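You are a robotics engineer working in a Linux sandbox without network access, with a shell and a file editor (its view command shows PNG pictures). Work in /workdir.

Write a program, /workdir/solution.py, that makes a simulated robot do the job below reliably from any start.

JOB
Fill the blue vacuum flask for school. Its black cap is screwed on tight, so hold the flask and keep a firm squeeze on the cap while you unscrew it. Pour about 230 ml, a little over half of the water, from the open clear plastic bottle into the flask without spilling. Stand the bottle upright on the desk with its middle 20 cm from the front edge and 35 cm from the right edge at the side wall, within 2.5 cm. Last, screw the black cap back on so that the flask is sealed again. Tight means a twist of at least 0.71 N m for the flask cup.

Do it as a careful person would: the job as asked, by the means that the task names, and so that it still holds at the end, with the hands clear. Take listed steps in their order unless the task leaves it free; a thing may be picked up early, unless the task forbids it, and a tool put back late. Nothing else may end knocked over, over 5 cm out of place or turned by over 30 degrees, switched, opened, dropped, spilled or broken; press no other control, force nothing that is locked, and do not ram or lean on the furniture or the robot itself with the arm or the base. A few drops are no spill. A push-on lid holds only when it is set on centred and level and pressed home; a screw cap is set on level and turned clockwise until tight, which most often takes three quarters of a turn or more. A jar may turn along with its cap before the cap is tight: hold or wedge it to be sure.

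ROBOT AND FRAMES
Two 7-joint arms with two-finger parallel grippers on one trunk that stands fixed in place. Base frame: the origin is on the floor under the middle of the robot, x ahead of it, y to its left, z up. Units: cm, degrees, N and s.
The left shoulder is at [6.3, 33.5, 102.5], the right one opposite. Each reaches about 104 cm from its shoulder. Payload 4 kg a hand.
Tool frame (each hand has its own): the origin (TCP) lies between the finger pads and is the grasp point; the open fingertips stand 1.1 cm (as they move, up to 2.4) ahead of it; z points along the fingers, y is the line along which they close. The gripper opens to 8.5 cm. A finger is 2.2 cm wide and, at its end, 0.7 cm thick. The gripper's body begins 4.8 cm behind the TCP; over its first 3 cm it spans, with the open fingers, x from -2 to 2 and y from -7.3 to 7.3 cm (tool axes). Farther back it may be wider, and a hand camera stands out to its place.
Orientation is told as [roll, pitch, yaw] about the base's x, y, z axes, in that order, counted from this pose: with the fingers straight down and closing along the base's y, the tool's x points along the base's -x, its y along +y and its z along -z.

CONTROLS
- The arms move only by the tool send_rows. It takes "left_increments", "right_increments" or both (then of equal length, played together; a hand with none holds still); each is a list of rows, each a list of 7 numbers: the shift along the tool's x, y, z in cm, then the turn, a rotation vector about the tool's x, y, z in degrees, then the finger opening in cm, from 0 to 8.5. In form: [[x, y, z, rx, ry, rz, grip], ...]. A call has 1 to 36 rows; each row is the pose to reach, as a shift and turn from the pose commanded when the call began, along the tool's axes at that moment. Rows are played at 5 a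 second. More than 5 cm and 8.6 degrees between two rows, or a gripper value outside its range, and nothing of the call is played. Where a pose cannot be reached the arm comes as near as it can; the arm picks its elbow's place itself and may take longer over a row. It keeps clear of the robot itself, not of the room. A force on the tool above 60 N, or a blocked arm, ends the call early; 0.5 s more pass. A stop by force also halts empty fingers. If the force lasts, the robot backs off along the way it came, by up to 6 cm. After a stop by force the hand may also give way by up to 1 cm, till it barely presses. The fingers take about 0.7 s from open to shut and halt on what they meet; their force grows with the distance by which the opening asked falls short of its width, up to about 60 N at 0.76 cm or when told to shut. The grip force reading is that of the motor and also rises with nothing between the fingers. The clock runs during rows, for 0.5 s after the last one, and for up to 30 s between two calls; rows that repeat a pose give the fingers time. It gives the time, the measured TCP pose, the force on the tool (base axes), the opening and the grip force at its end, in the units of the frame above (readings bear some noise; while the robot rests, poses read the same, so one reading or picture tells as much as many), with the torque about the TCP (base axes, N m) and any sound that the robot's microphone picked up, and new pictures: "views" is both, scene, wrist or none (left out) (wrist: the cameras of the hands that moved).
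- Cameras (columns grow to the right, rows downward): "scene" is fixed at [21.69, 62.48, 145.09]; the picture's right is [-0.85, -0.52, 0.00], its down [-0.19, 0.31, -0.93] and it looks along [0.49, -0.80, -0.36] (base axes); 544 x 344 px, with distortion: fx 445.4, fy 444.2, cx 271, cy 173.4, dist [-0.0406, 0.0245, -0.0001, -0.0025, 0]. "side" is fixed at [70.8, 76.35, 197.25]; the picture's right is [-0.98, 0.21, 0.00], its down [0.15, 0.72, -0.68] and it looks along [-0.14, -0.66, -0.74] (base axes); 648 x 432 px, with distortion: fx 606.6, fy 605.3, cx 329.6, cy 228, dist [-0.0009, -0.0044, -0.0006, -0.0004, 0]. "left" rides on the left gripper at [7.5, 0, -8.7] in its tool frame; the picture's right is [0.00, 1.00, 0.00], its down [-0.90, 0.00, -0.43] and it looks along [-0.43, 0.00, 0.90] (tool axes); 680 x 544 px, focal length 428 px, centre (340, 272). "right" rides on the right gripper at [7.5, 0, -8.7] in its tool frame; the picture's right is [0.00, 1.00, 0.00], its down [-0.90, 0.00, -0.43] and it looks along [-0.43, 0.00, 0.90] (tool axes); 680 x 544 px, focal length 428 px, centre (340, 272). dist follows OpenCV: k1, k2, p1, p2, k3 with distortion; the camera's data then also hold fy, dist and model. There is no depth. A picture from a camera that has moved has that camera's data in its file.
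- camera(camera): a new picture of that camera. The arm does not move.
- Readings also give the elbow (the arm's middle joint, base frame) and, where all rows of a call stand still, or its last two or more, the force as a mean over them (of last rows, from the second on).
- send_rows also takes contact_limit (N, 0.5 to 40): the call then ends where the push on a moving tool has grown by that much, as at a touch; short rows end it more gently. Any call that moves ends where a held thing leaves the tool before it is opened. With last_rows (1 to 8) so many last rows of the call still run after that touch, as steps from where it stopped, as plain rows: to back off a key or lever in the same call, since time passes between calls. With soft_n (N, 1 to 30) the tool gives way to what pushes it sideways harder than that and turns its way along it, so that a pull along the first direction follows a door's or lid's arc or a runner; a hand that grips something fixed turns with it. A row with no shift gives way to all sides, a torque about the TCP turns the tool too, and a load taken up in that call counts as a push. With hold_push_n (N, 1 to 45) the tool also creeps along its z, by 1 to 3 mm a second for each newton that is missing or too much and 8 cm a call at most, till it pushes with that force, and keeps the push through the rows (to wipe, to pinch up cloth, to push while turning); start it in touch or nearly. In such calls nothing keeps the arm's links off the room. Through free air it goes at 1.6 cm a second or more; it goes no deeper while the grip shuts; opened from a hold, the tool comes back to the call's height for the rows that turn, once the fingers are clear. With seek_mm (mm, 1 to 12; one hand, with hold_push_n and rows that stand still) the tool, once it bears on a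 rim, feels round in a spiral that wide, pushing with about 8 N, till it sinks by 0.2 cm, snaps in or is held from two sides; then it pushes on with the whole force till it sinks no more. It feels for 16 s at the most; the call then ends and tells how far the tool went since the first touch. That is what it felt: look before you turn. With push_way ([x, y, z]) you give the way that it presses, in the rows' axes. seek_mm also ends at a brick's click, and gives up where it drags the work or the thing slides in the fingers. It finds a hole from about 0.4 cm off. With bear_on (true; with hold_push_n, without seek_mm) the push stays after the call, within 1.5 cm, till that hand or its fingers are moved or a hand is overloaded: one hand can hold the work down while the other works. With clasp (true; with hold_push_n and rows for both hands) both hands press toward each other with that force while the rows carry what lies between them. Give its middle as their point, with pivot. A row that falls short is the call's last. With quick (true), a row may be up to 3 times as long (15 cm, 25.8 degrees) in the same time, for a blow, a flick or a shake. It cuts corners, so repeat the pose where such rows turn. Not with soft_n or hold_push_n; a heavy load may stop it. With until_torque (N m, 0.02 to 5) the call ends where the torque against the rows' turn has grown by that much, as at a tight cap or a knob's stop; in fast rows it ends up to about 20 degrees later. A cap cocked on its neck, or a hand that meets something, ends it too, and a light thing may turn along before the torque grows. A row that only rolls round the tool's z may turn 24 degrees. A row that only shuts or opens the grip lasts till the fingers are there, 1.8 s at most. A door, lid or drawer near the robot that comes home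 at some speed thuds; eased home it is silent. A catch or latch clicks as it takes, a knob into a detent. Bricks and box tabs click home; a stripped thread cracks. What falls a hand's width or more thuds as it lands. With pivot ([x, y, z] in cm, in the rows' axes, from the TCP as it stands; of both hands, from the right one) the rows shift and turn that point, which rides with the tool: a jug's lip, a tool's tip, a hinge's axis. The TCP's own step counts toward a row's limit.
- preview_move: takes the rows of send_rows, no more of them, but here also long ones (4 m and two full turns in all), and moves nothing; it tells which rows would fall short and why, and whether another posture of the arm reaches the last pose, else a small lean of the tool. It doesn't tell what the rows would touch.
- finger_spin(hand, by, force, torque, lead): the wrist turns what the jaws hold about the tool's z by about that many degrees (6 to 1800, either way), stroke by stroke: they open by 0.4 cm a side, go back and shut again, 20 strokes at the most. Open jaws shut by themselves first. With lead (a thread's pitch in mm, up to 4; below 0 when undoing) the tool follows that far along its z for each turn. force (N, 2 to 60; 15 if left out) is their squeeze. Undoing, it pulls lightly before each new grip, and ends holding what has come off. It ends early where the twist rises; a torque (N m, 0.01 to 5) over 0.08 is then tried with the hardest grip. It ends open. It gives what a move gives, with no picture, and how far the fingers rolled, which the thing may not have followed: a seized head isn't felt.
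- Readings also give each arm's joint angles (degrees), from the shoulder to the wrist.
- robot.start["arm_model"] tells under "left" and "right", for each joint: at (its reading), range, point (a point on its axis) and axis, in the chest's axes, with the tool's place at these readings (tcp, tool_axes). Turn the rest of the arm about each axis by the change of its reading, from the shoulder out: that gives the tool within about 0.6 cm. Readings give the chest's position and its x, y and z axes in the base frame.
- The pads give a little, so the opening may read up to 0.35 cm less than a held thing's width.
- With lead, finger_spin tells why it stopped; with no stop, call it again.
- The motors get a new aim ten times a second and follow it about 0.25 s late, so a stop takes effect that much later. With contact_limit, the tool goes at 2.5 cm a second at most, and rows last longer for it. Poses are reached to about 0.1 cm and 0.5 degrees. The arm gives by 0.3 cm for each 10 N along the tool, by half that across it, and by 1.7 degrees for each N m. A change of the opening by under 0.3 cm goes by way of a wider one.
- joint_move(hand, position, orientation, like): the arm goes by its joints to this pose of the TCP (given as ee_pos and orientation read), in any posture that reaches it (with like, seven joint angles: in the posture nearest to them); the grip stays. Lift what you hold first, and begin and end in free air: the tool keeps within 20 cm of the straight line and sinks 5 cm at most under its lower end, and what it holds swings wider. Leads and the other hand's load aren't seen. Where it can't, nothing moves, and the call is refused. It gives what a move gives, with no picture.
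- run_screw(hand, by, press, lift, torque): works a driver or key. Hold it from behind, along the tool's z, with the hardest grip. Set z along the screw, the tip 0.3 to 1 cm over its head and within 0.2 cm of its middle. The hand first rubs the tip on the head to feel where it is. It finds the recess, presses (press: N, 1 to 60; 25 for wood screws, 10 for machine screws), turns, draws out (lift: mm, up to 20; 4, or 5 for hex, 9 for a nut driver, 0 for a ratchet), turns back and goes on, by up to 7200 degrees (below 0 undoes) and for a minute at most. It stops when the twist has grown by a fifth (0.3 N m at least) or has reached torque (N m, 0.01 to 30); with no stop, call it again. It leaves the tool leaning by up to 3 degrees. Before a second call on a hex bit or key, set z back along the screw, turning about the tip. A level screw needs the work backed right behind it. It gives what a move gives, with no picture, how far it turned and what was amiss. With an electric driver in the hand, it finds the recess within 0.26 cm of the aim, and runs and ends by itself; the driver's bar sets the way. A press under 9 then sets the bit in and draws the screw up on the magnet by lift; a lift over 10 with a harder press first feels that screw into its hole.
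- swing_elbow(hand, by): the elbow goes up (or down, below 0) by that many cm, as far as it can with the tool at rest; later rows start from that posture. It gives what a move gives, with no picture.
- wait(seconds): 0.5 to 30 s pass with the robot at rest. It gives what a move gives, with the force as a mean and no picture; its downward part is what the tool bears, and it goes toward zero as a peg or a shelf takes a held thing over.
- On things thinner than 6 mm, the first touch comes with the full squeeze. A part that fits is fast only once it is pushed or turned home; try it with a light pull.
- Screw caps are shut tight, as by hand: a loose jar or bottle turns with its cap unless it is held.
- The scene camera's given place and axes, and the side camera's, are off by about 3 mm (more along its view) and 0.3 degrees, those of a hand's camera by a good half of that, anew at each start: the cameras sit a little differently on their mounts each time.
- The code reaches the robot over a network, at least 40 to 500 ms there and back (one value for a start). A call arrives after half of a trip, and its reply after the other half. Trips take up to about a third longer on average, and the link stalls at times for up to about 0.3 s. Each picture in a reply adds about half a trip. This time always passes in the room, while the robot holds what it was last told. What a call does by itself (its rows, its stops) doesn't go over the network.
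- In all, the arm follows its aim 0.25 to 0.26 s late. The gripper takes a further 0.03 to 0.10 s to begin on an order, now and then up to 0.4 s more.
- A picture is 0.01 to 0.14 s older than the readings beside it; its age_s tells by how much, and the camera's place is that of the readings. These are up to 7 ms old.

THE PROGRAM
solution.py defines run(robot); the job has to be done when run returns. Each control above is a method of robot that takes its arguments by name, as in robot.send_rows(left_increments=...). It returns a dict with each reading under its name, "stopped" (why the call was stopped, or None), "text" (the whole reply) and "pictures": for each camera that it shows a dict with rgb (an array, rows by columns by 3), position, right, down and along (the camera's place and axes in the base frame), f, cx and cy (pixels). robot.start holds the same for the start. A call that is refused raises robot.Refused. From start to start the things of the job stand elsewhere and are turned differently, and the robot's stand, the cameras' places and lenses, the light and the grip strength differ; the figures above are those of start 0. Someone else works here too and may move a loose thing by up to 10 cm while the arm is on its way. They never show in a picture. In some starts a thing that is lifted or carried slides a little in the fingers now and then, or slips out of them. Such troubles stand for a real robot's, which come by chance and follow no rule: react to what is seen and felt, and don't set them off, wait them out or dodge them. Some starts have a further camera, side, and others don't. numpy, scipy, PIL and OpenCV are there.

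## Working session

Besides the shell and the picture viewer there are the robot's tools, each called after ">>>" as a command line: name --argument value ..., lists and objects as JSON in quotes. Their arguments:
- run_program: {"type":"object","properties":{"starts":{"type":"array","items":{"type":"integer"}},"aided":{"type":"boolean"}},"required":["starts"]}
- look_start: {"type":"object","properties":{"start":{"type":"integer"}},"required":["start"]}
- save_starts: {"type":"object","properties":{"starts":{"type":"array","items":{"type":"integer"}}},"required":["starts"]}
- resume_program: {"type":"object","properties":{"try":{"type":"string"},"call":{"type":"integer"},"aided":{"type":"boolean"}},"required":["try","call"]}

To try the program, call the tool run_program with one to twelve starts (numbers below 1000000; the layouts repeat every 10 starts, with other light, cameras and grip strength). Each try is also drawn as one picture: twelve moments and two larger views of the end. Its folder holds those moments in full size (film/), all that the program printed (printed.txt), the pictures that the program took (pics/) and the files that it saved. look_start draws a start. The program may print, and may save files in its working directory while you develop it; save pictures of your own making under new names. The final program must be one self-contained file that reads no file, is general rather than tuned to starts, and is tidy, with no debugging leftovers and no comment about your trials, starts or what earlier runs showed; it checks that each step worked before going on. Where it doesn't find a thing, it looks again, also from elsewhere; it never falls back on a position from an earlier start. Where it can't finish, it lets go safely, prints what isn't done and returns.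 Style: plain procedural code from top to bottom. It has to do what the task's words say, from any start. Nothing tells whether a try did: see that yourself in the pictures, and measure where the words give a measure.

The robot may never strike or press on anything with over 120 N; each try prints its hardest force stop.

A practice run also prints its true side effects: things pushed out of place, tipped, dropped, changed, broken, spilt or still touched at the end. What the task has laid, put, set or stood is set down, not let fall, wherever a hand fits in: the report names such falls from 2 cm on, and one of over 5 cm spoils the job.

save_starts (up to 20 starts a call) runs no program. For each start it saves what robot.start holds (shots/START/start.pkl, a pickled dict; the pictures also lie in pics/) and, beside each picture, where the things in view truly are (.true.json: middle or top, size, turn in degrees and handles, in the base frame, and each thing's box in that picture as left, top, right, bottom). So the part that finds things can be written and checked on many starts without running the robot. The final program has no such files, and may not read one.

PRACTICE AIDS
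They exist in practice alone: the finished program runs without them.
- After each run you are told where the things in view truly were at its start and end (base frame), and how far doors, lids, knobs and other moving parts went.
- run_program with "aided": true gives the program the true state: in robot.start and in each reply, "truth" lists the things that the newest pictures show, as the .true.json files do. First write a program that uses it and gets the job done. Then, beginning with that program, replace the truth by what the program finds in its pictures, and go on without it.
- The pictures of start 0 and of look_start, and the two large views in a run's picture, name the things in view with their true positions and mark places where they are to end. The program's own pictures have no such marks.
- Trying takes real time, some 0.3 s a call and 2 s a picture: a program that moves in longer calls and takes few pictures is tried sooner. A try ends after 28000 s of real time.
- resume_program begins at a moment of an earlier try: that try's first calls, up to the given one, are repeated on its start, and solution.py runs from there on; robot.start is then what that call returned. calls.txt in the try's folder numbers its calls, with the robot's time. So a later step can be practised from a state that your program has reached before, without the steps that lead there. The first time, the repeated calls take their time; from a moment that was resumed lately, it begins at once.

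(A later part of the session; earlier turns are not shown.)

View /workdir/pics/m_scene.png

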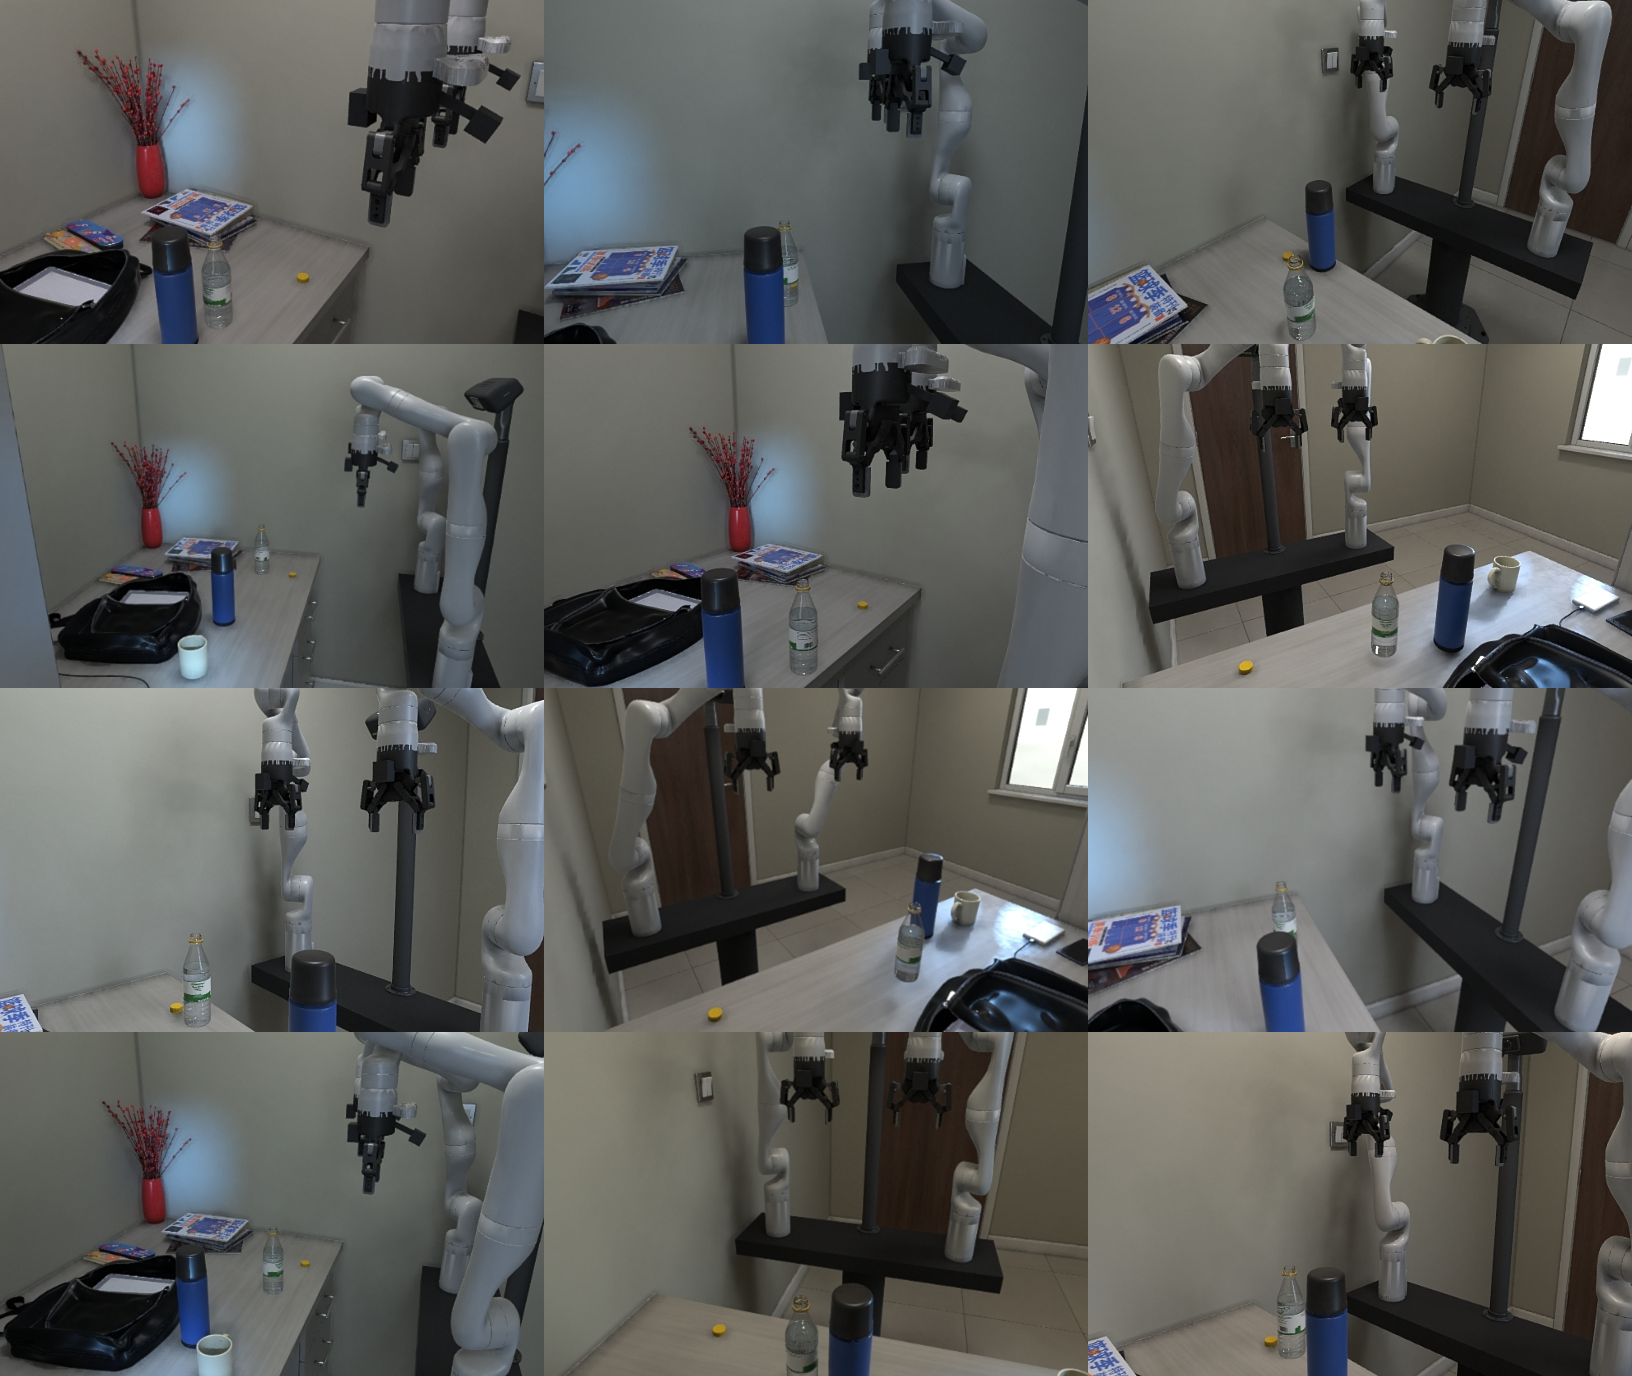

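View /workdir/pics/m_right.png

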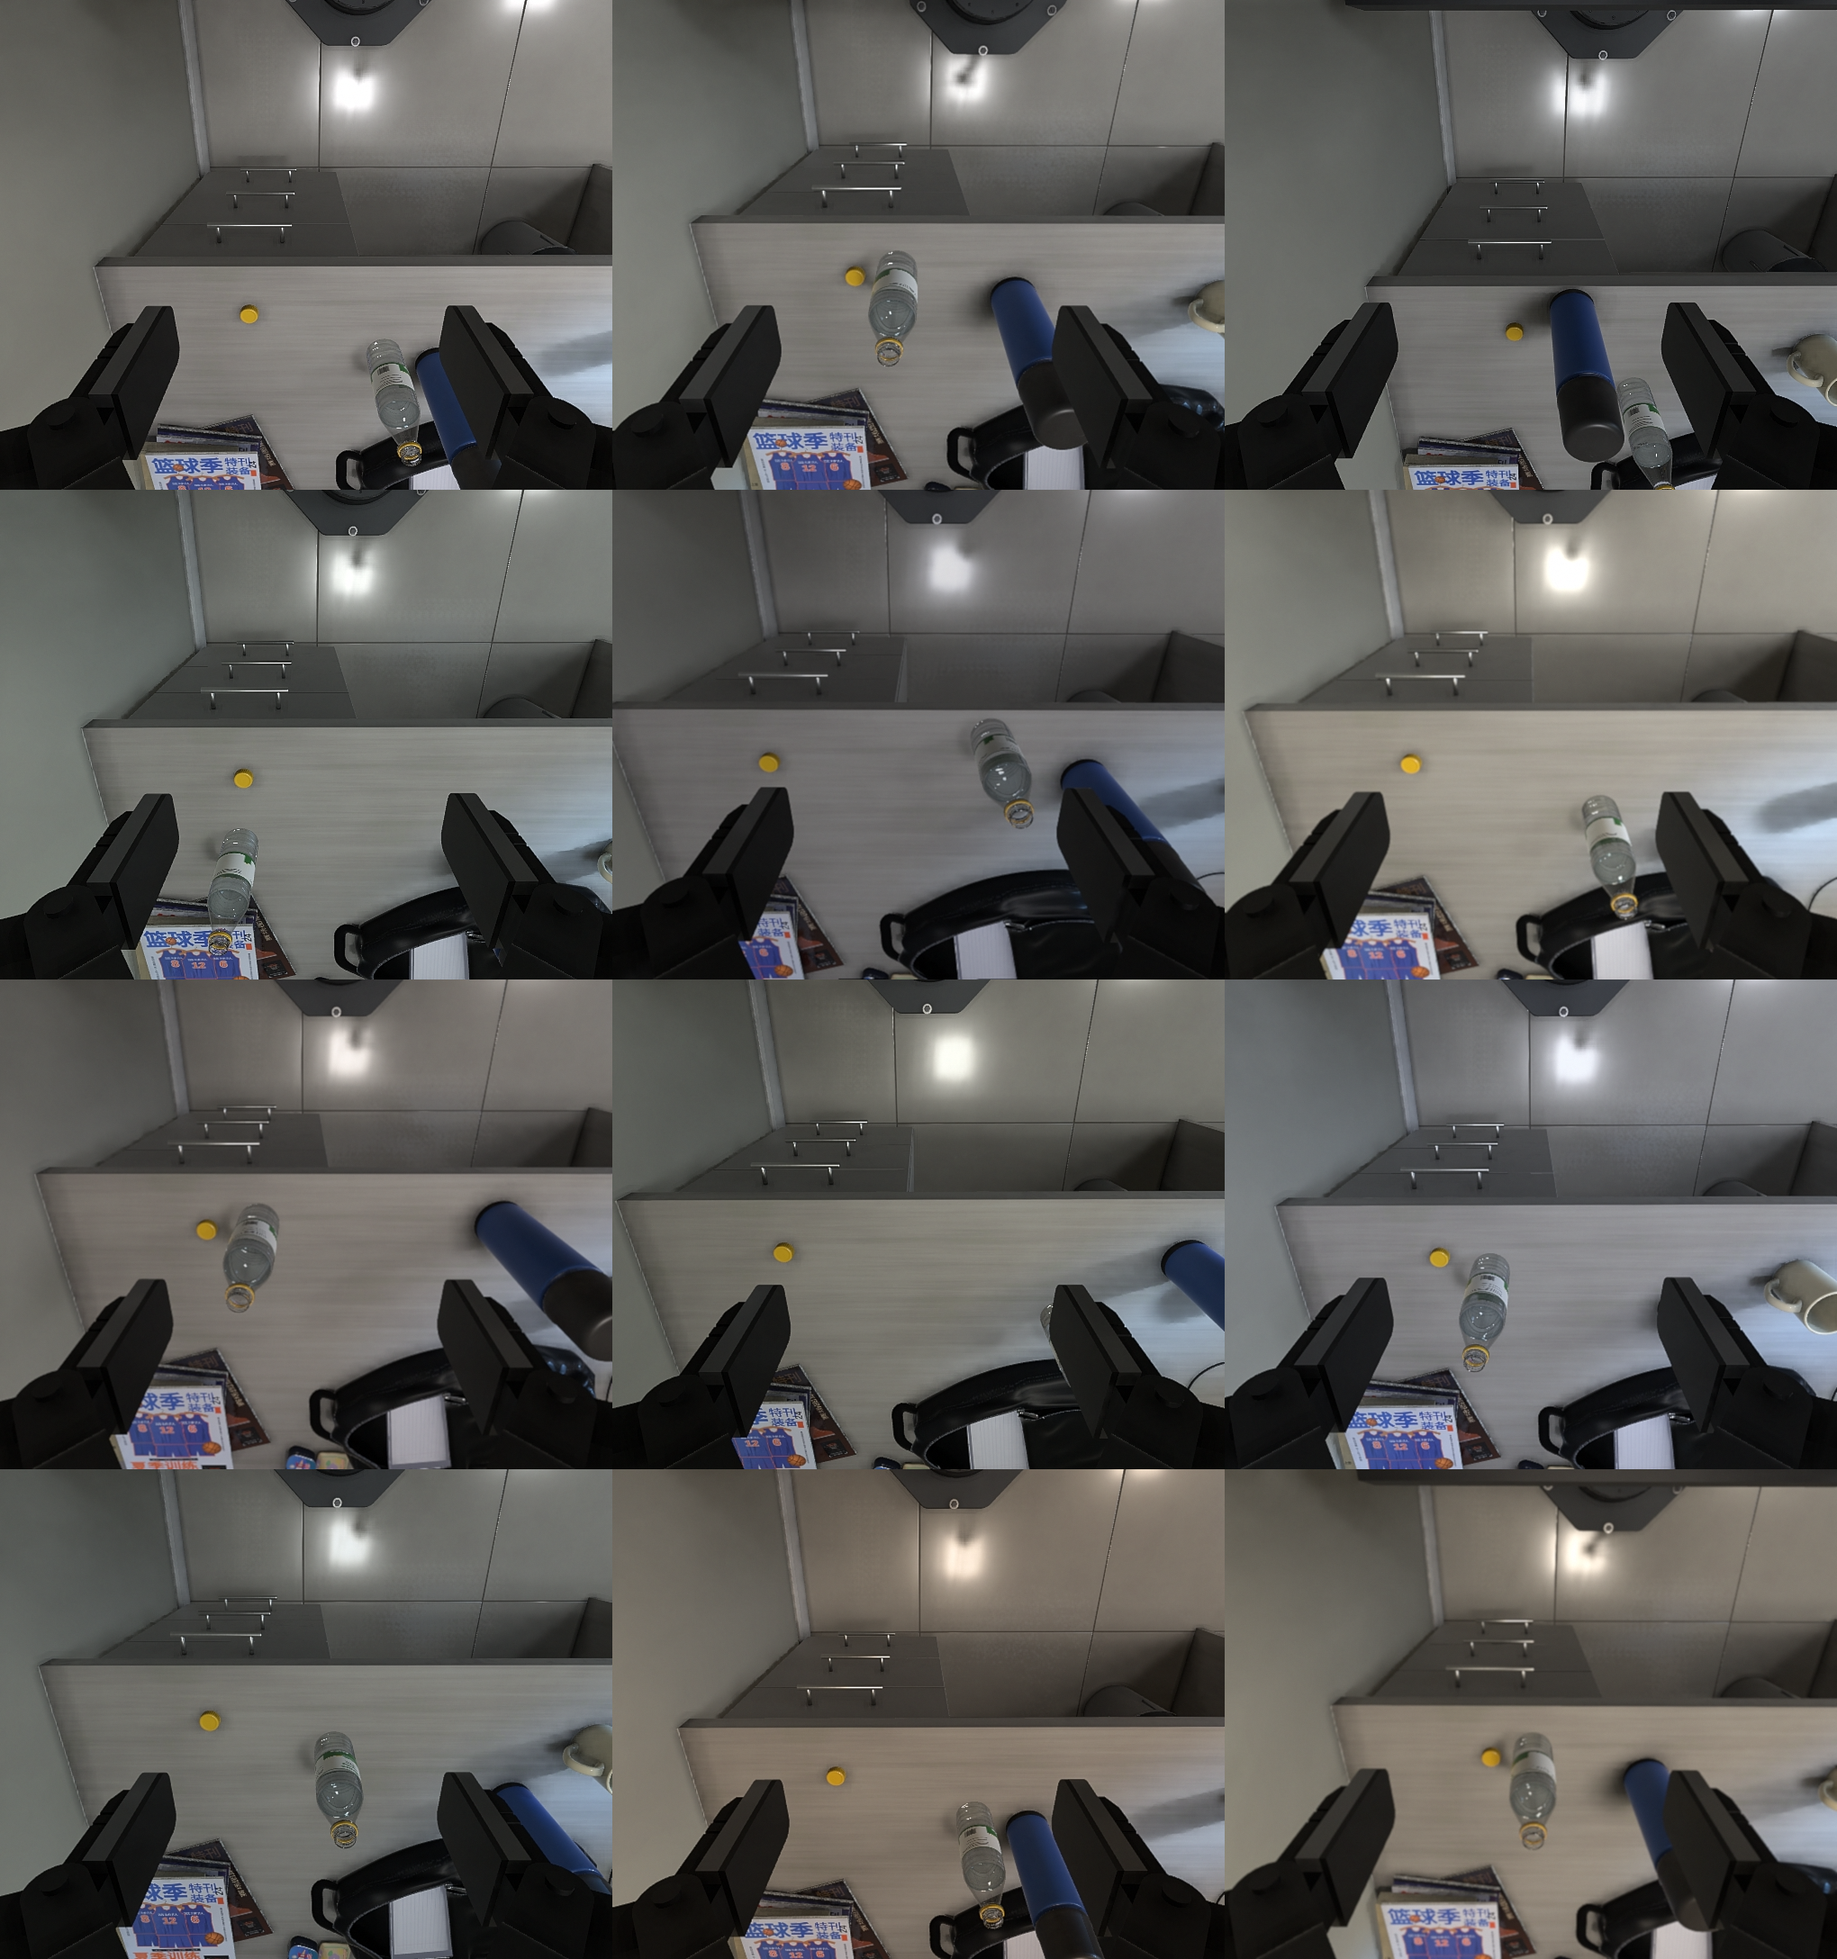

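```bash
cd /workdir; python3 - <<'E'
import pickle, numpy as np, json, glob
from PIL import Image
for cam in ['left']:
    ims=[Image.open(f'shots/{i}/pics/000_{cam}.png').resize((453,362)) for i in range(12)]
    w,h=ims[0].size
    M=Image.new('RGB',(w*4,h*3))
    for i,im in enumerate(ims): M.paste(im,((i%4)*w,(i//4)*h))
    M.save(f'pics/m_{cam}.png')
for i in range(20):
    s=pickle.load(open(f'shots/{i}/start.pkl','rb'))
    print(i,s['left_orientation'],s['right_orientation'],s['left_joint angles'],s['right_joint angles'],[ (c,p['f'],p['rgb'].shape[:2]) for c,p in s['pictures'].items() if c in('left','right')], s['left_finger_gap'])
E
```

```text
0 [0.0, 0.0, 0.0] [0.0, 0.0, 0.0] [30.0, 4.3, -0.9, 65.3, 0.1, 110.3, 149.1] [29.4, 5.7, -2.9, 63.9, 0.3, 110.5, 147.8] [('right', 427.6, (544, 680)), ('left', 427.6, (544, 680))] 8.53
1 [0.0, 0.0, 0.0] [0.0, 0.0, 0.0] [44.9, 17.1, 7.2, 49.2, -2.3, 113.8, 141.0] [36.3, -0.8, 9.5, 70.7, 0.1, 110.1, 153.2] [('right', 427.6, (544, 680)), ('left', 427.6, (544, 680))] 8.51
2 [0.0, 0.0, 0.0] [0.0, 0.0, 0.0] [34.7, 13.3, -4.7, 54.5, 1.2, 112.2, 141.2] [92.9, -10.3, 54.0, 74.8, 8.9, 111.0, 143.8] [('right', 427.6, (544, 680)), ('left', 427.6, (544, 680))] 8.52
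3 [0.0, 0.0, 0.0] [0.0, 0.0, 0.0] [29.7, 4.1, -1.1, 65.6, 0.1, 110.3, 149.3] [29.6, 6.4, -3.4, 63.1, 0.4, 110.6, 147.1] [('right', 427.6, (544, 680)), ('left', 427.6, (544, 680))] 8.53
4 [0.0, 0.0, 0.0] [0.0, 0.0, 0.0] [60.0, -4.7, 31.3, 73.8, 2.6, 110.3, 152.2] [41.2, 17.9, 0.1, 48.1, 0.0, 114.1, 138.8] [('right', 427.6, (544, 680)), ('left', 427.6, (544, 680))] 8.53
5 [0.0, 0.0, 0.0] [0.0, 0.0, 0.0] [28.5, 1.0, 0.6, 68.9, 0.0, 110.1, 152.0] [40.7, 17.5, -0.3, 48.7, 0.1, 113.9, 139.0] [('right', 427.6, (544, 680)), ('left', 427.6, (544, 680))] 8.53
6 [0.0, 0.0, 0.0] [0.0, 0.0, 0.0] [42.4, -1.3, 15.5, 71.1, 0.3, 110.1, 153.2] [35.2, 13.1, -3.7, 54.8, 0.9, 112.2, 141.5] [('right', 427.6, (544, 680)), ('left', 427.6, (544, 680))] 8.51
7 [0.0, 0.0, 0.0] [0.1, -0.1, 0.0] [90.9, -25.6, 50.0, 77.9, 21.9, 117.5, 146.7] [44.2, 21.4, 1.2, 42.7, -0.5, 115.8, 136.6] [('right', 427.6, (544, 680)), ('left', 427.6, (544, 680))] 8.53
8 [0.0, 0.0, 0.0] [0.0, 0.0, 0.0] [27.2, 0.9, -0.7, 69.0, 0.0, 110.1, 152.1] [35.4, 12.2, -2.5, 55.8, 0.6, 111.9, 142.4] [('right', 427.6, (544, 680)), ('left', 427.6, (544, 680))] 8.54
9 [0.0, 0.0, 0.0] [0.0, 0.0, 0.0] [64.1, -6.0, 34.5, 74.5, 3.6, 110.4, 151.5] [35.4, 12.6, -2.8, 55.4, 0.7, 112.0, 142.1] [('right', 427.6, (544, 680)), ('left', 427.6, (544, 680))] 8.54
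10 [0.0, 0.0, 0.0] [0.0, 0.0, 0.0] [29.1, 5.5, -3.1, 64.1, 0.3, 110.4, 148.0] [36.0, 11.1, -0.3, 57.3, 0.1, 111.6, 143.7] [('right', 427.6, (544, 680)), ('left', 427.6, (544, 680))] 8.54
11 [0.0, 0.0, 0.0] [0.0, 0.0, 0.0] [28.0, 10.7, -10.6, 58.0, 2.1, 111.4, 142.4] [85.5, -11.6, 47.0, 76.4, 9.1, 111.4, 144.2] [('right', 427.6, (544, 680)), ('left', 427.6, (544, 680))] 8.5
12 [0.0, 0.0, 0.0] [0.0, 0.0, 0.0] [41.2, 18.9, -1.2, 46.6, 0.4, 114.5, 137.8] [28.3, 1.2, 0.1, 68.7, 0.0, 110.1, 151.8] [('right', 427.6, (544, 680)), ('left', 427.6, (544, 680))] 8.55
13 [0.0, 0.0, 0.0] [0.0, 0.0, 0.0] [-33.7, 7.5, 13.5, 61.9, -1.9, 110.9, -133.6] [36.0, 11.2, -0.5, 57.2, 0.1, 111.6, 143.6] [('right', 427.6, (544, 680)), ('left', 427.6, (544, 680))] 8.55
14 [0.0, 0.0, 0.0] [0.0, 0.0, 0.0] [49.1, -2.5, 22.9, 67.3, 1.1, 115.0, 154.3] [39.9, 16.4, -0.4, 50.1, 0.1, 113.4, 139.7] [('right', 427.6, (544, 680)), ('left', 427.6, (544, 680))] 8.51
15 [0.0, 0.0, 0.0] [0.0, 0.0, 0.0] [72.5, -5.4, 41.8, 73.8, 3.8, 110.3, 150.5] [35.2, 13.2, -3.9, 54.6, 1.0, 112.2, 141.4] [('right', 427.6, (544, 680)), ('left', 427.6, (544, 680))] 8.5
16 [0.0, 0.0, 0.0] [0.0, 0.0, 0.0] [25.6, 4.3, -4.6, 61.0, 0.4, 114.7, 150.0] [31.2, 8.4, -3.7, 60.7, 0.6, 110.9, 145.4] [('right', 427.6, (544, 680)), ('left', 427.6, (544, 680))] 8.53
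17 [0.0, -0.1, 0.0] [0.0, -0.1, 0.0] [27.1, -10.7, 8.0, 73.1, 1.7, 117.5, 161.6] [37.0, 23.3, 61.3, 72.0, -20.4, 95.8, -159.9] [('right', 427.6, (544, 680)), ('left', 427.6, (544, 680))] 8.52
18 [0.0, 0.0, 0.0] [0.0, 0.0, 0.0] [31.2, 1.2, 3.0, 68.7, -0.1, 110.1, 151.9] [27.9, 10.5, -8.9, 52.7, 1.8, 116.9, 144.2] [('right', 427.6, (544, 680)), ('left', 427.6, (544, 680))] 8.54
19 [0.0, 0.0, 0.0] [0.0, 0.0, 0.0] [31.0, 1.0, 3.0, 68.9, -0.1, 110.1, 152.1] [35.6, 11.8, -1.6, 56.4, 0.4, 111.8, 142.9] [('right', 427.6, (544, 680)), ('left', 427.6, (544, 680))] 8.52
```

View /workdir/pics/m_left.png

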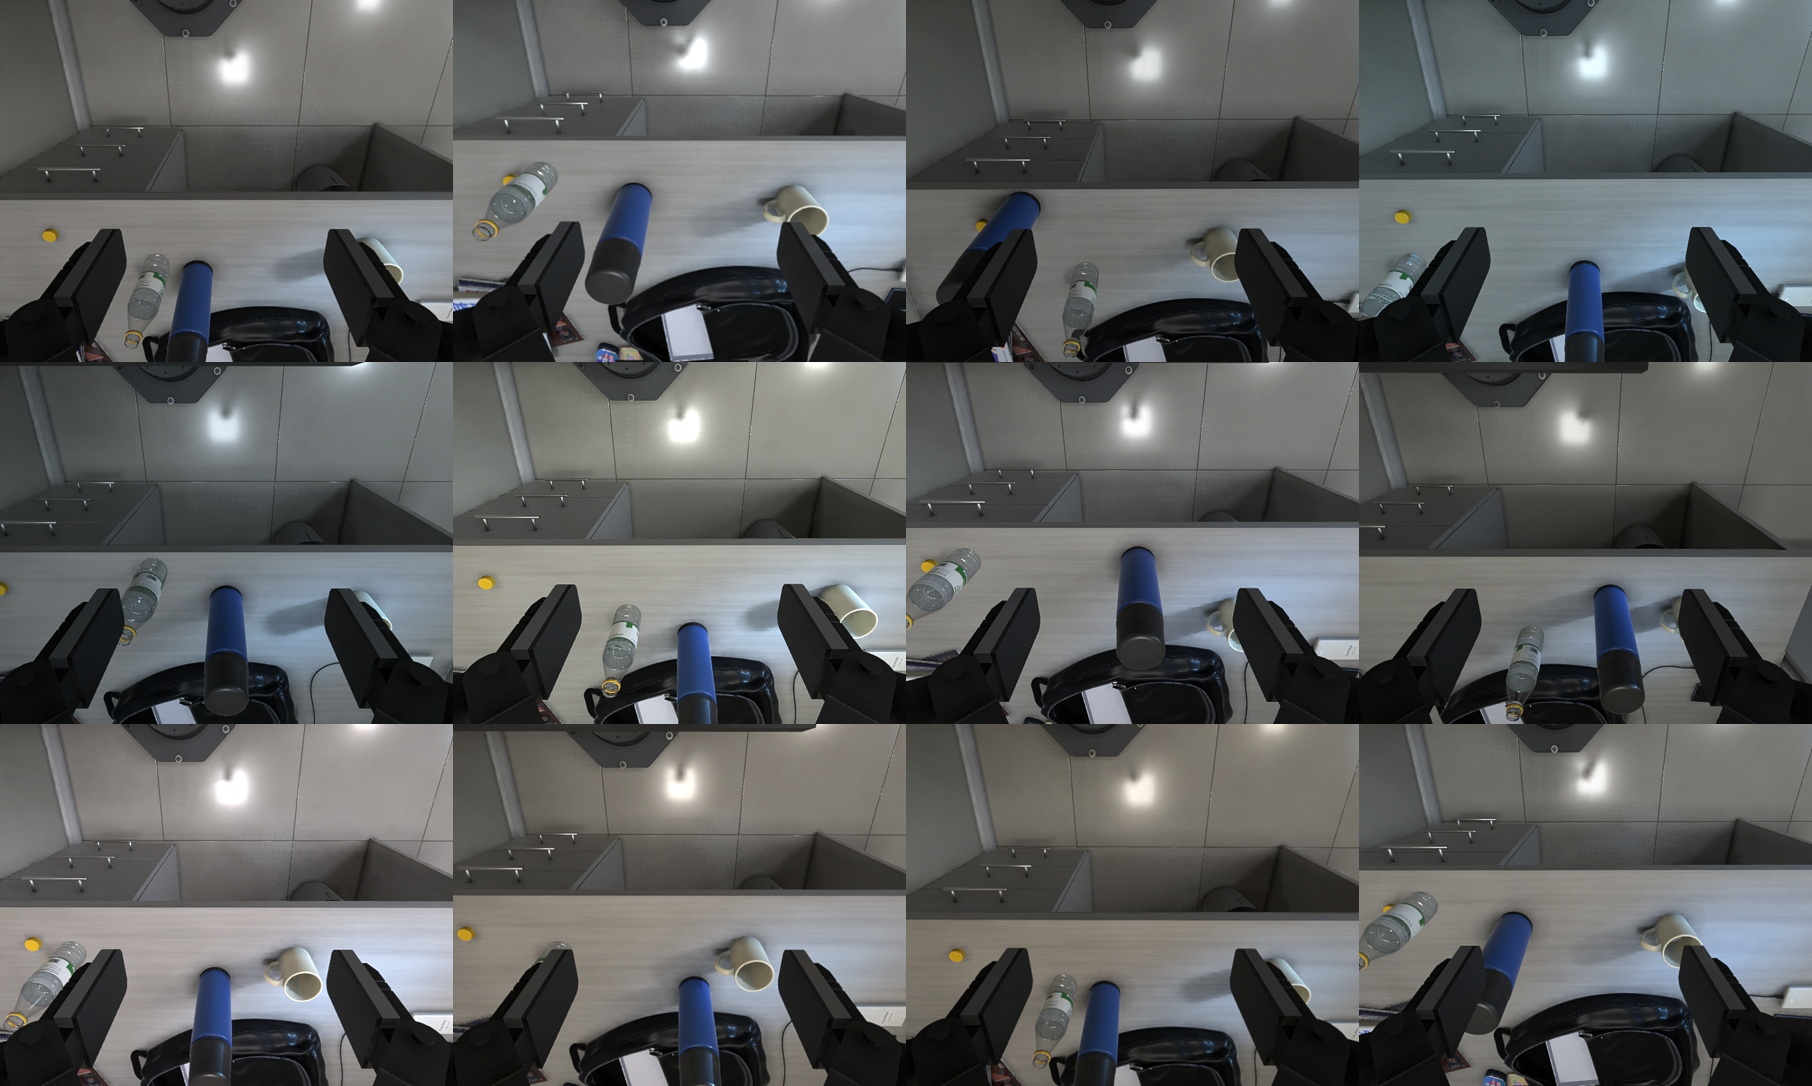

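>>> look_start --start 7

```text
t: 0.0
left_ee_pos: [29.92, 34.93, 124.41]
left_orientation: [0.0, 0.0, 0.0]
left_force: [0.6, -0.5, 1.2]
left_torque: [0.01, 0.03, 0.02]
left_finger_gap: 8.53
left_finger_force: 0.1
left_joint angles: [90.9, -25.6, 50.0, 77.9, 21.9, 117.5, 146.7]
left_elbow: [7.14, 50.78, 140.66]
right_ee_pos: [37.52, -2.75, 124.44]
right_orientation: [0.1, -0.1, 0.0]
right_force: [0.3, 0.6, -0.5]
right_torque: [-0.03, -0.02, -0.03]
right_finger_gap: 8.53
right_finger_force: 0.1
right_joint angles: [44.2, 21.4, 1.2, 42.7, -0.5, 115.8, 136.6]
right_elbow: [17.6, -22.78, 141.79]
chest position: [0.01, -0.01, 102.47]
chest axes: [[1.0, -0.0002, 0.0], [0.0002, 1.0, 0.0], [0.0, 0.0, 1.0]]
pictures: runs/002_start7/pics/000_scene.png, runs/002_start7/pics/000_right.png, runs/002_start7/pics/000_left.png, runs/002_start7/pics/000_side.png
```

```bash
cd /workdir; python3 - <<'E'
from PIL import Image
ims=[Image.open(f'runs/002_start7/pics/000_{c}.png') for c in ['scene','side','left','right']]
M=Image.new('RGB',(1400,1100))
for i,im in enumerate(ims): M.paste(im,((i%2)*700,(i//2)*550))
M.save('pics/m7.png')
ims=[Image.open(f'shots/{i}/pics/000_side.png').resize((486,324)) for i in range(12)]
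w,h=ims[0].size
M=Image.new('RGB',(w*4,h*3))
for i,im in enumerate(ims): M.paste(im,((i%4)*w,(i//4)*h))
M.save(f'pics/m_side.png')
E
```

```text
(no output)
```

View /workdir/pics/m7.png

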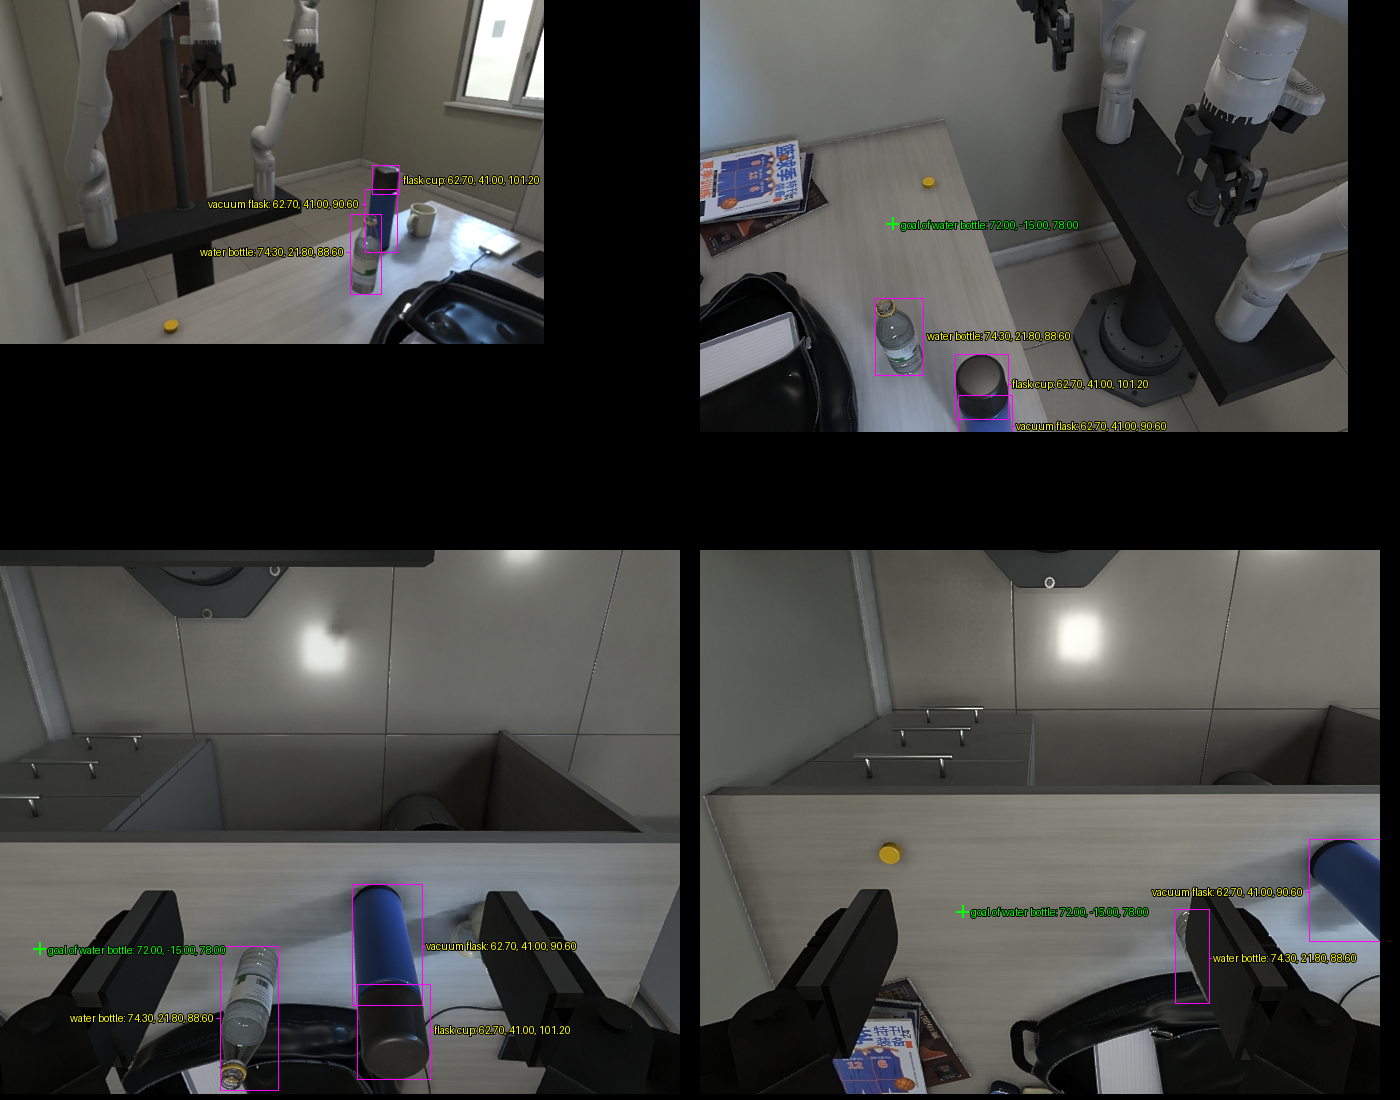

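View /workdir/pics/m_side.png

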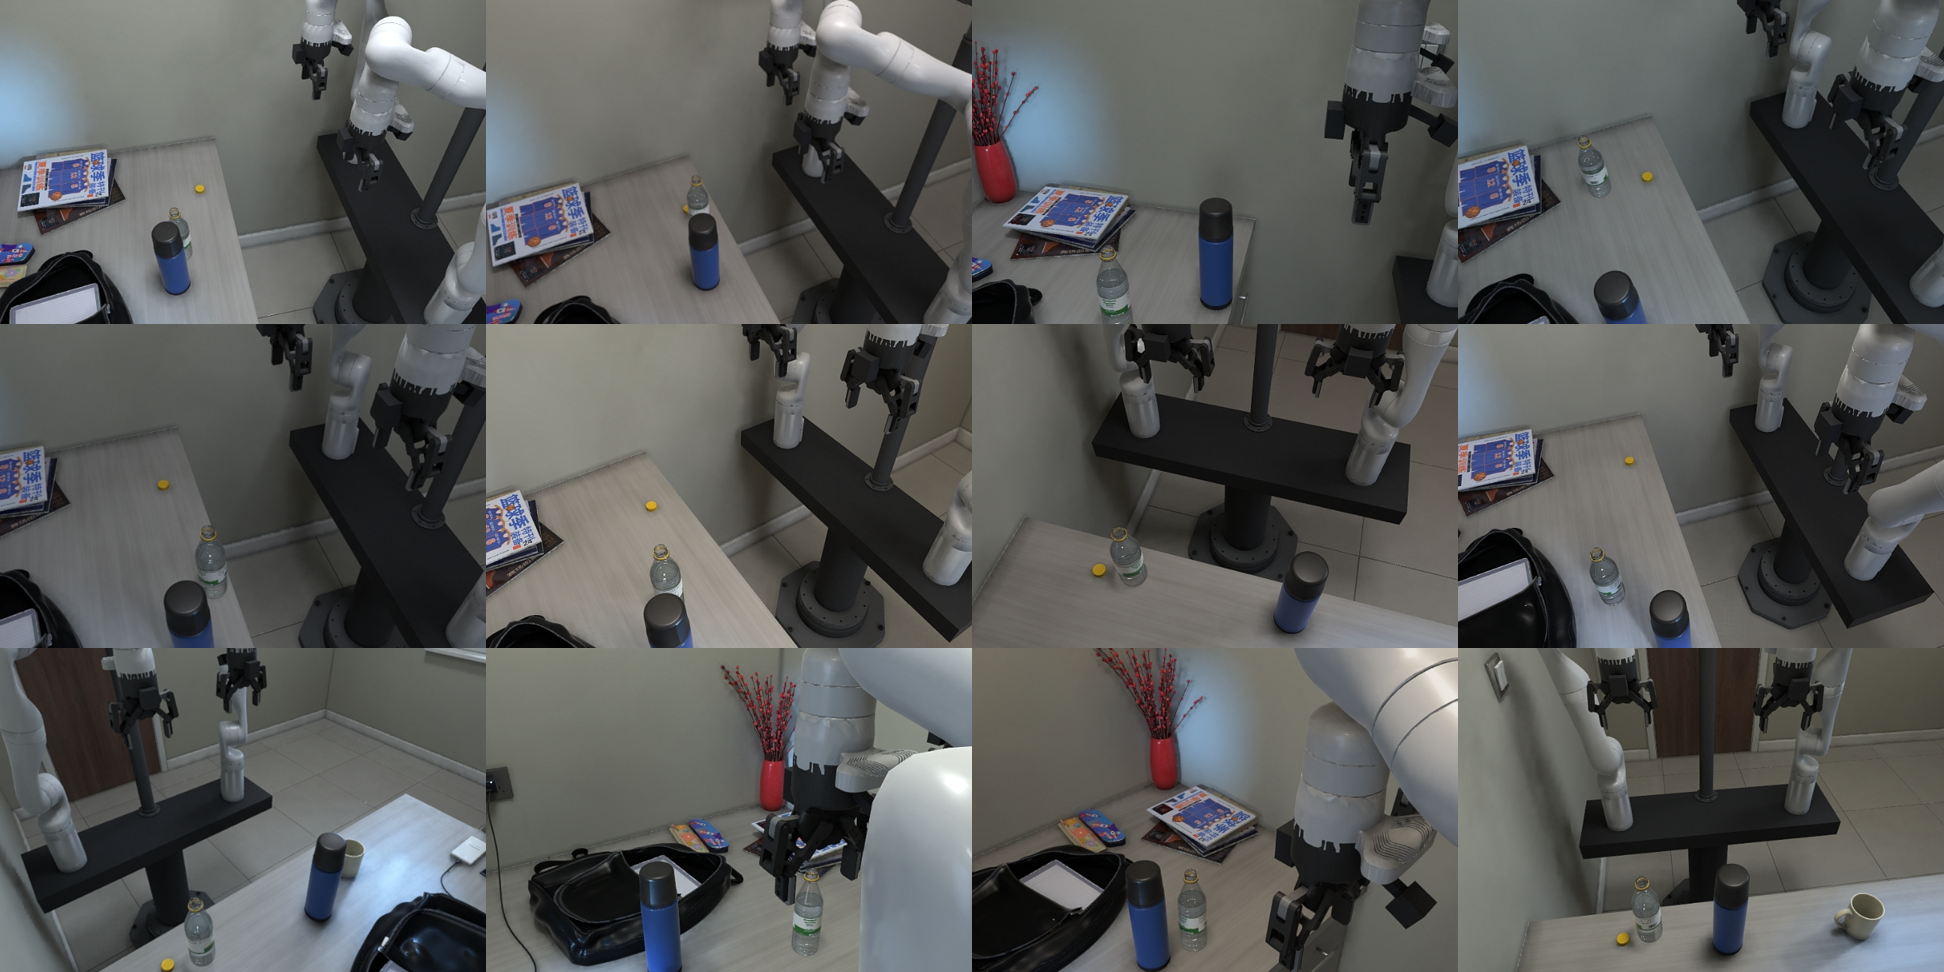

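```bash
mkdir -p /workdir/dev; cd /workdir; cat > dev/xlib.py <<'E'
import numpy as np, pickle, json
from scipy.spatial.transform import Rotation as Rot
np.set_printoptions(precision=2, suppress=True, linewidth=160)
R0 = np.diag([-1.0, 1.0, -1.0])
UP = np.array([0,0,1.0])
def rv(axis, deg):
    a=np.asarray(axis,float); return Rot.from_rotvec(a/np.linalg.norm(a)*np.radians(deg)).as_matrix()
def from_rpy(o): return Rot.from_euler('xyz', o, degrees=True).as_matrix() @ R0
def to_rpy(R):
    import warnings
    with warnings.catch_warnings():
        warnings.simplefilter('ignore')
        return Rot.from_matrix(R @ R0).as_euler('xyz', degrees=True)
def aim(yaw, pitch, roll=0):
    """tool z at heading yaw, pitched down; camera up"""
    y,p=np.radians(yaw),np.radians(pitch)
    z=np.array([np.cos(y)*np.cos(p),np.sin(y)*np.cos(p),-np.sin(p)])
    x=np.array([np.cos(y)*np.sin(p),np.sin(y)*np.sin(p),np.cos(p)])
    return np.column_stack([x,np.cross(z,x),z])@rv([0,0,1],roll)
def fk(model, chest, q):
    R=np.eye(3); t=np.zeros(3); pts=[]; axs=[]
    for i in range(7):
        p=np.array(model['point'][i]); a=np.array(model['axis'][i])
        pts.append(R@p+t+chest); axs.append(R@a)
        Ri=rv(a,q[i]-model['at'][i]); t=t+R@(p-Ri@p); R=R@Ri
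    return R@np.array(model['tcp'])+t+chest, R@np.array(model['tool_axes']).T, np.array(pts), np.array(axs)
def ik(hand, p, R, swivel=0.0, flip=False):
    s=1 if hand=='left' else -1
    M=np.diag([1,s,1.0]); p=M@p; R=M@R@M
    S=np.array([6.0,33.0,102.5]); a,b,c=42.1,31.45,30.95
    W=p-c*R[:,2]; d=np.linalg.norm(W-S); u=(W-S)/d
    if d>a+b or d<abs(a-b): return None
    v=UP-u*u[2]; v/=np.linalg.norm(v); w=np.cross(v,u)
    l=(a*a-b*b+d*d)/(2*d); h=np.sqrt(a*a-l*l); sw=np.radians(swivel)
    E=S+l*u+h*(np.cos(sw)*v+np.sin(sw)*w)
    e=(E-S)/a; f=(W-E)/b
    n=np.cross(e,f); n/=np.linalg.norm(n)
    q4=np.arccos(e@f)
    R3=np.column_stack([np.cross(n,e),n,e])
    a1,q2,q3=Rot.from_matrix(R3).as_euler('ZYZ')
    if abs(a1)>np.pi/2: a1,q2,q3=a1-np.sign(a1)*np.pi,-q2,q3-np.sign(q3)*np.pi
    R4=np.column_stack([np.cross(n,f),n,f])
    q5,q6,q7=Rot.from_matrix(R4.T@R@np.diag([-1,-1,1.])).as_euler('ZYZ')
    if (abs(q5)>np.pi/2)!=flip: q5,q6,q7=q5-np.sign(q5)*np.pi,-q6,q7-np.sign(q7)*np.pi
    return np.degrees([-a1,q2,q3,q4,q5,q6,q7])
class X:
    def __init__(s, robot):
        s.robot=robot; s.r=robot.start; s.cmd={}; s.grip={}
        for h in('left','right'):
            s.sync(h); s.grip[h]=8.5 if s.r[h+'_finger_force']<3 else 0
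        s.truth={}; s.note(s.r)
    def note(s,r):
        s.r=r
        for t in (r.get('truth') or []): s.truth[t['name']]=t
        return r
    def pose(s,h): return np.array(s.r[h+'_ee_pos']), from_rpy(s.r[h+'_orientation'])
    def sync(s,h): s.cmd[h]=s.pose(h)
    def show(s,h,tag=''):
        r=s.r; p,R=s.pose(h)
        print(f"{tag} t={r['t']} {h} p={p} dp={p-s.cmd[h][0]} dr={np.degrees(Rot.from_matrix(R@s.cmd[h][1].T).as_rotvec())} F={r[h+'_force']} T={r[h+'_torque']} gap={r[h+'_finger_gap']} ff={r[h+'_finger_force']} q={r[h+'_joint angles']} stop={r['stopped']}")
    def jm(s,h,p,R,sw=0):
        q=ik(h,np.array(p,float),R,sw)
        print('like',q)
        s.note(s.robot.joint_move(hand=h,position=[float(v) for v in p],orientation=[float(v) for v in to_rpy(R)],like=[float(v) for v in q]))
        s.cmd[h]=(np.array(p,float),R); s.show(h,'jm')
    def play(s,h,poses,grip=None,**kw):
        if grip is not None: s.grip[h]=grip
        for k in range(0,len(poses),36):
            p0,Q0=s.cmd[h]; part=poses[k:k+36]
            rows=[[*map(float,Q0.T@(p-p0)),*map(float,np.degrees(Rot.from_matrix(Q0.T@R).as_rotvec())),float(s.grip[h])] for p,R in part]
            r=s.note(s.robot.send_rows(**{h+'_increments':rows},**kw))
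            s.cmd[h]=part[-1]
            if r['stopped']: s.sync(h); break
        return r
    def move(s,h,p=None,R=None,grip=None,cm=3,deg=6,hold=0,**kw):
        p0,Q0=s.cmd[h]; p=p0 if p is None else np.array(p,float); R=Q0 if R is None else R
        w=Rot.from_matrix(R@Q0.T).as_rotvec()
        n=max(1,int(np.ceil(max(np.linalg.norm(p-p0)/cm,np.degrees(np.linalg.norm(w))/deg))))
        poses=[(p0+(p-p0)*k/n,Rot.from_rotvec(w*k/n).as_matrix()@Q0) for k in range(1,n+1)]
        return s.play(h,poses+[poses[-1]]*hold,grip,**kw)
    def cam(s,c):
        return s.note(s.robot.camera(camera=c)) if False else s._cam(c)
    def _cam(s,c):
        r=s.robot.camera(camera=c)
        for t in (r.get('truth') or []): s.truth[t['name']]=t
        return r
E
python3 - <<'E'
import sys; sys.path.insert(0,'dev')
from xlib import *
s=pickle.load(open('shots/7/start.pkl','rb'))
for h in ('left','right'):
    m=s['arm_model'][h]; ch=np.array(s['chest position'])
    p,R,pts,ax=fk(m,ch,np.zeros(7)); print(h,p,R,pts,sep='\n')
    for sw in (-30,0,30):
        P=np.array([65,10,90.]);Q=aim(-20 if h=='left' else 30,10,20)
        q=ik(h,P,Q,sw); p,R,pts,ax=fk(m,ch,q); print(q,p,np.degrees(Rot.from_matrix(R@Q.T).as_rotvec()),pts[3])
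E
```

```text
left
[  6.01  32.85 206.94]
[[-1.  0. -0.]
 [-0. -1. -0.]
 [-0. -0.  1.]]
[[  6.01  32.99  89.63]
 [  6.01  33.53 102.47]
 [  6.01  34.16 123.51]
 [  6.    33.53 144.55]
 [  6.01  32.89 165.39]
 [  6.    32.87 175.99]
 [  6.01  32.85 192.74]]
[ 47.34  61.29  33.86 128.02  -3.28 -81.26  -9.96] [65.3   9.81 89.33] [-0.  0.  0.] [ 31.61   6.17 122.38]
[ 22.5   54.77  -0.   128.02  -2.48 -82.78  19.88] [64.94  9.88 89.97] [-0.  0.  0.] [ 37.97  20.34 126.75]
[ -2.34  61.29 -33.86 128.02  -1.03 -83.71  49.66] [64.64 10.07 90.61] [-0.  0.  0.] [ 42.68  35.14 123.  ]
right
[  6.02 -32.87 206.94]
[[-1. -0.  0.]
 [ 0. -1. -0.]
 [ 0. -0.  1.]]
[[  6.01 -33.01  89.63]
 [  6.01 -33.55 102.47]
 [  6.   -34.19 123.51]
 [  6.01 -33.54 144.55]
 [  6.01 -32.91 165.39]
 [  6.02 -32.89 175.99]
 [  6.02 -32.88 192.74]]
[ 63.11  62.34  33.84 109.34  -9.76 -60.79 -47.4 ] [65.23 10.24 89.32] [-0.    0.01  0.  ] [ 23.52   0.09 121.69]
[ 40.41  56.32   0.   109.34 -11.24 -65.92 -17.19] [64.9  10.09 89.97] [0.   0.   0.01] [ 33.02 -10.71 125.8 ]
[ 17.71  62.34 -33.84 109.34  -9.76 -71.03  11.8 ] [64.69  9.81 90.62] [0.   0.   0.01] [ 41.55 -22.33 122.32]
```

```bash
cd /workdir; cat > dev/e1.py <<'E'
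def run(robot):
    x=X(robot)
    for t in x.truth.values(): print(t)
    F=np.array(x.truth['vacuum flask']['centre'][:2]+[0.])
    Rh=aim(-15,0); ph=F+[0,0,88]
    x.jm('left',ph-Rh[:,2]*14+[0,0,14],Rh); print(x.r['text'])
    x.move('left',ph-Rh[:,2]*14,views='both'); x.show('left','pre')
    x.move('left',ph-Rh[:,2]*0.3,cm=1.5); x.show('left','in')
    x.move('left',grip=0,hold=2,views='wrist'); x.show('left','grip')
    pc=F+[0,0,101.9]
    Rc=aim(65,40)
    x.jm('right',pc-Rc[:,2]*14,Rc)
    x.cam('right'); x.cam('side')
    x.move('right',pc,cm=1.5,views='both'); x.show('right','in')
    x.move('right',grip=0,hold=2); x.show('right','grip'); x.show('left')
    print(x.truth['flask cup'])
    for t in (5,):
        r=robot.preview_move(right_increments=[[0,0,0,0,0,0,0]]); print(r['text']); print(r.keys())
    x.move('right',grip=8.5,hold=2)
    x.move('right',R=aim(10,40),deg=5); x.show('right','back')
    x.move('right',grip=0,hold=2); x.show('right','grip')
    for yaw in range(15,70,5):
        x.move('right',R=aim(yaw,40),deg=2.5); x.show('right',f'y{yaw}'); print('     L',x.r['left_force'],x.r['left_torque'])
    x.cam('side'); x.cam('right')
    print(x.truth['flask cup']); print(x.truth['vacuum flask'])
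    print(x.r['text'])
E
cat dev/xlib.py dev/e1.py > solution.py
```

```text
(no output)
```

>>> run_program --starts '[8]' --aided true

```text
start 8: the program crashed; ended at 0 s after 1 calls; force stops 0; side effects: none; picture: runs/003_start8/film.png
truly, at the start (base frame, cm): vacuum flask middle [71.3, 16.0, 90.6], turned -122.0 degrees; water bottle middle [63.5, -16.7, 88.6], turned 144.0 degrees; desk front strip top [65.5, 19.0, 78.0], turned -90.0 degrees; flask cup middle [71.3, 16.0, 101.2], turned -122.0 degrees
truly, at the end (base frame, cm): vacuum flask middle [71.3, 16.0, 90.6], turned -122.0 degrees; water bottle middle [63.5, -16.7, 88.6], turned 144.0 degrees; desk front strip top [65.5, 19.0, 78.0], turned -90.0 degrees; flask cup middle [71.3, 16.0, 101.2], turned -122.0 degrees
{'name': 'vacuum flask', 'centre': [71.3, 16.0, 90.6], 'size': [7.6, 7.6, 25.3], 'yaw': -122.0, 'tilt': 0, 'foot_top_z': [78.0, 103.3]}
{'name': 'water bottle', 'centre': [63.5, -16.7, 88.6], 'size': [6.4, 6.4, 21.3], 'yaw': 144.0, 'tilt': 0, 'foot_top_z': [78.0, 99.3]}
{'name': 'desk front strip', 'top': [65.5, 19.0, 78.0], 'size': [124.0, 25.0], 'yaw': -90.0}
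{'name': 'flask cup', 'centre': [71.3, 16.0, 101.2], 'size': [7.4, 7.2, 6.6], 'yaw': -122.0, 'tilt': 0, 'foot_top_z': [97.9, 104.5]}
like [  13.78   44.15    0.    148.33    1.25 -102.47    0.27]
Traceback (most recent call last):
  File "solution.py", line 92, in run
    x.jm('left',ph-Rh[:,2]*14+[0,0,14],Rh); print(x.r['text'])
    ~~~~^^^^^^^^^^^^^^^^^^^^^^^^^^^^^^^^^^
  File "solution.py", line 64, in jm
    s.note(s.robot.joint_move(hand=h,position=[float(v) for v in p],orientation=[float(v) for v in to_rpy(R)],like=[float(v) for v in q]))
           ~~~~~~~~~~~~~~~~~~^^^^^^^^^^^^^^^^^^^^^^^^^^^^^^^^^^^^^^^^^^^^^^^^^^^^^^^^^^^^^^^^^^^^^^^^^^^^^^^^^^^^^^^^^^^^^^^^^^^^^^^^^^^^
Refused: it found no way there; nothing moved
```

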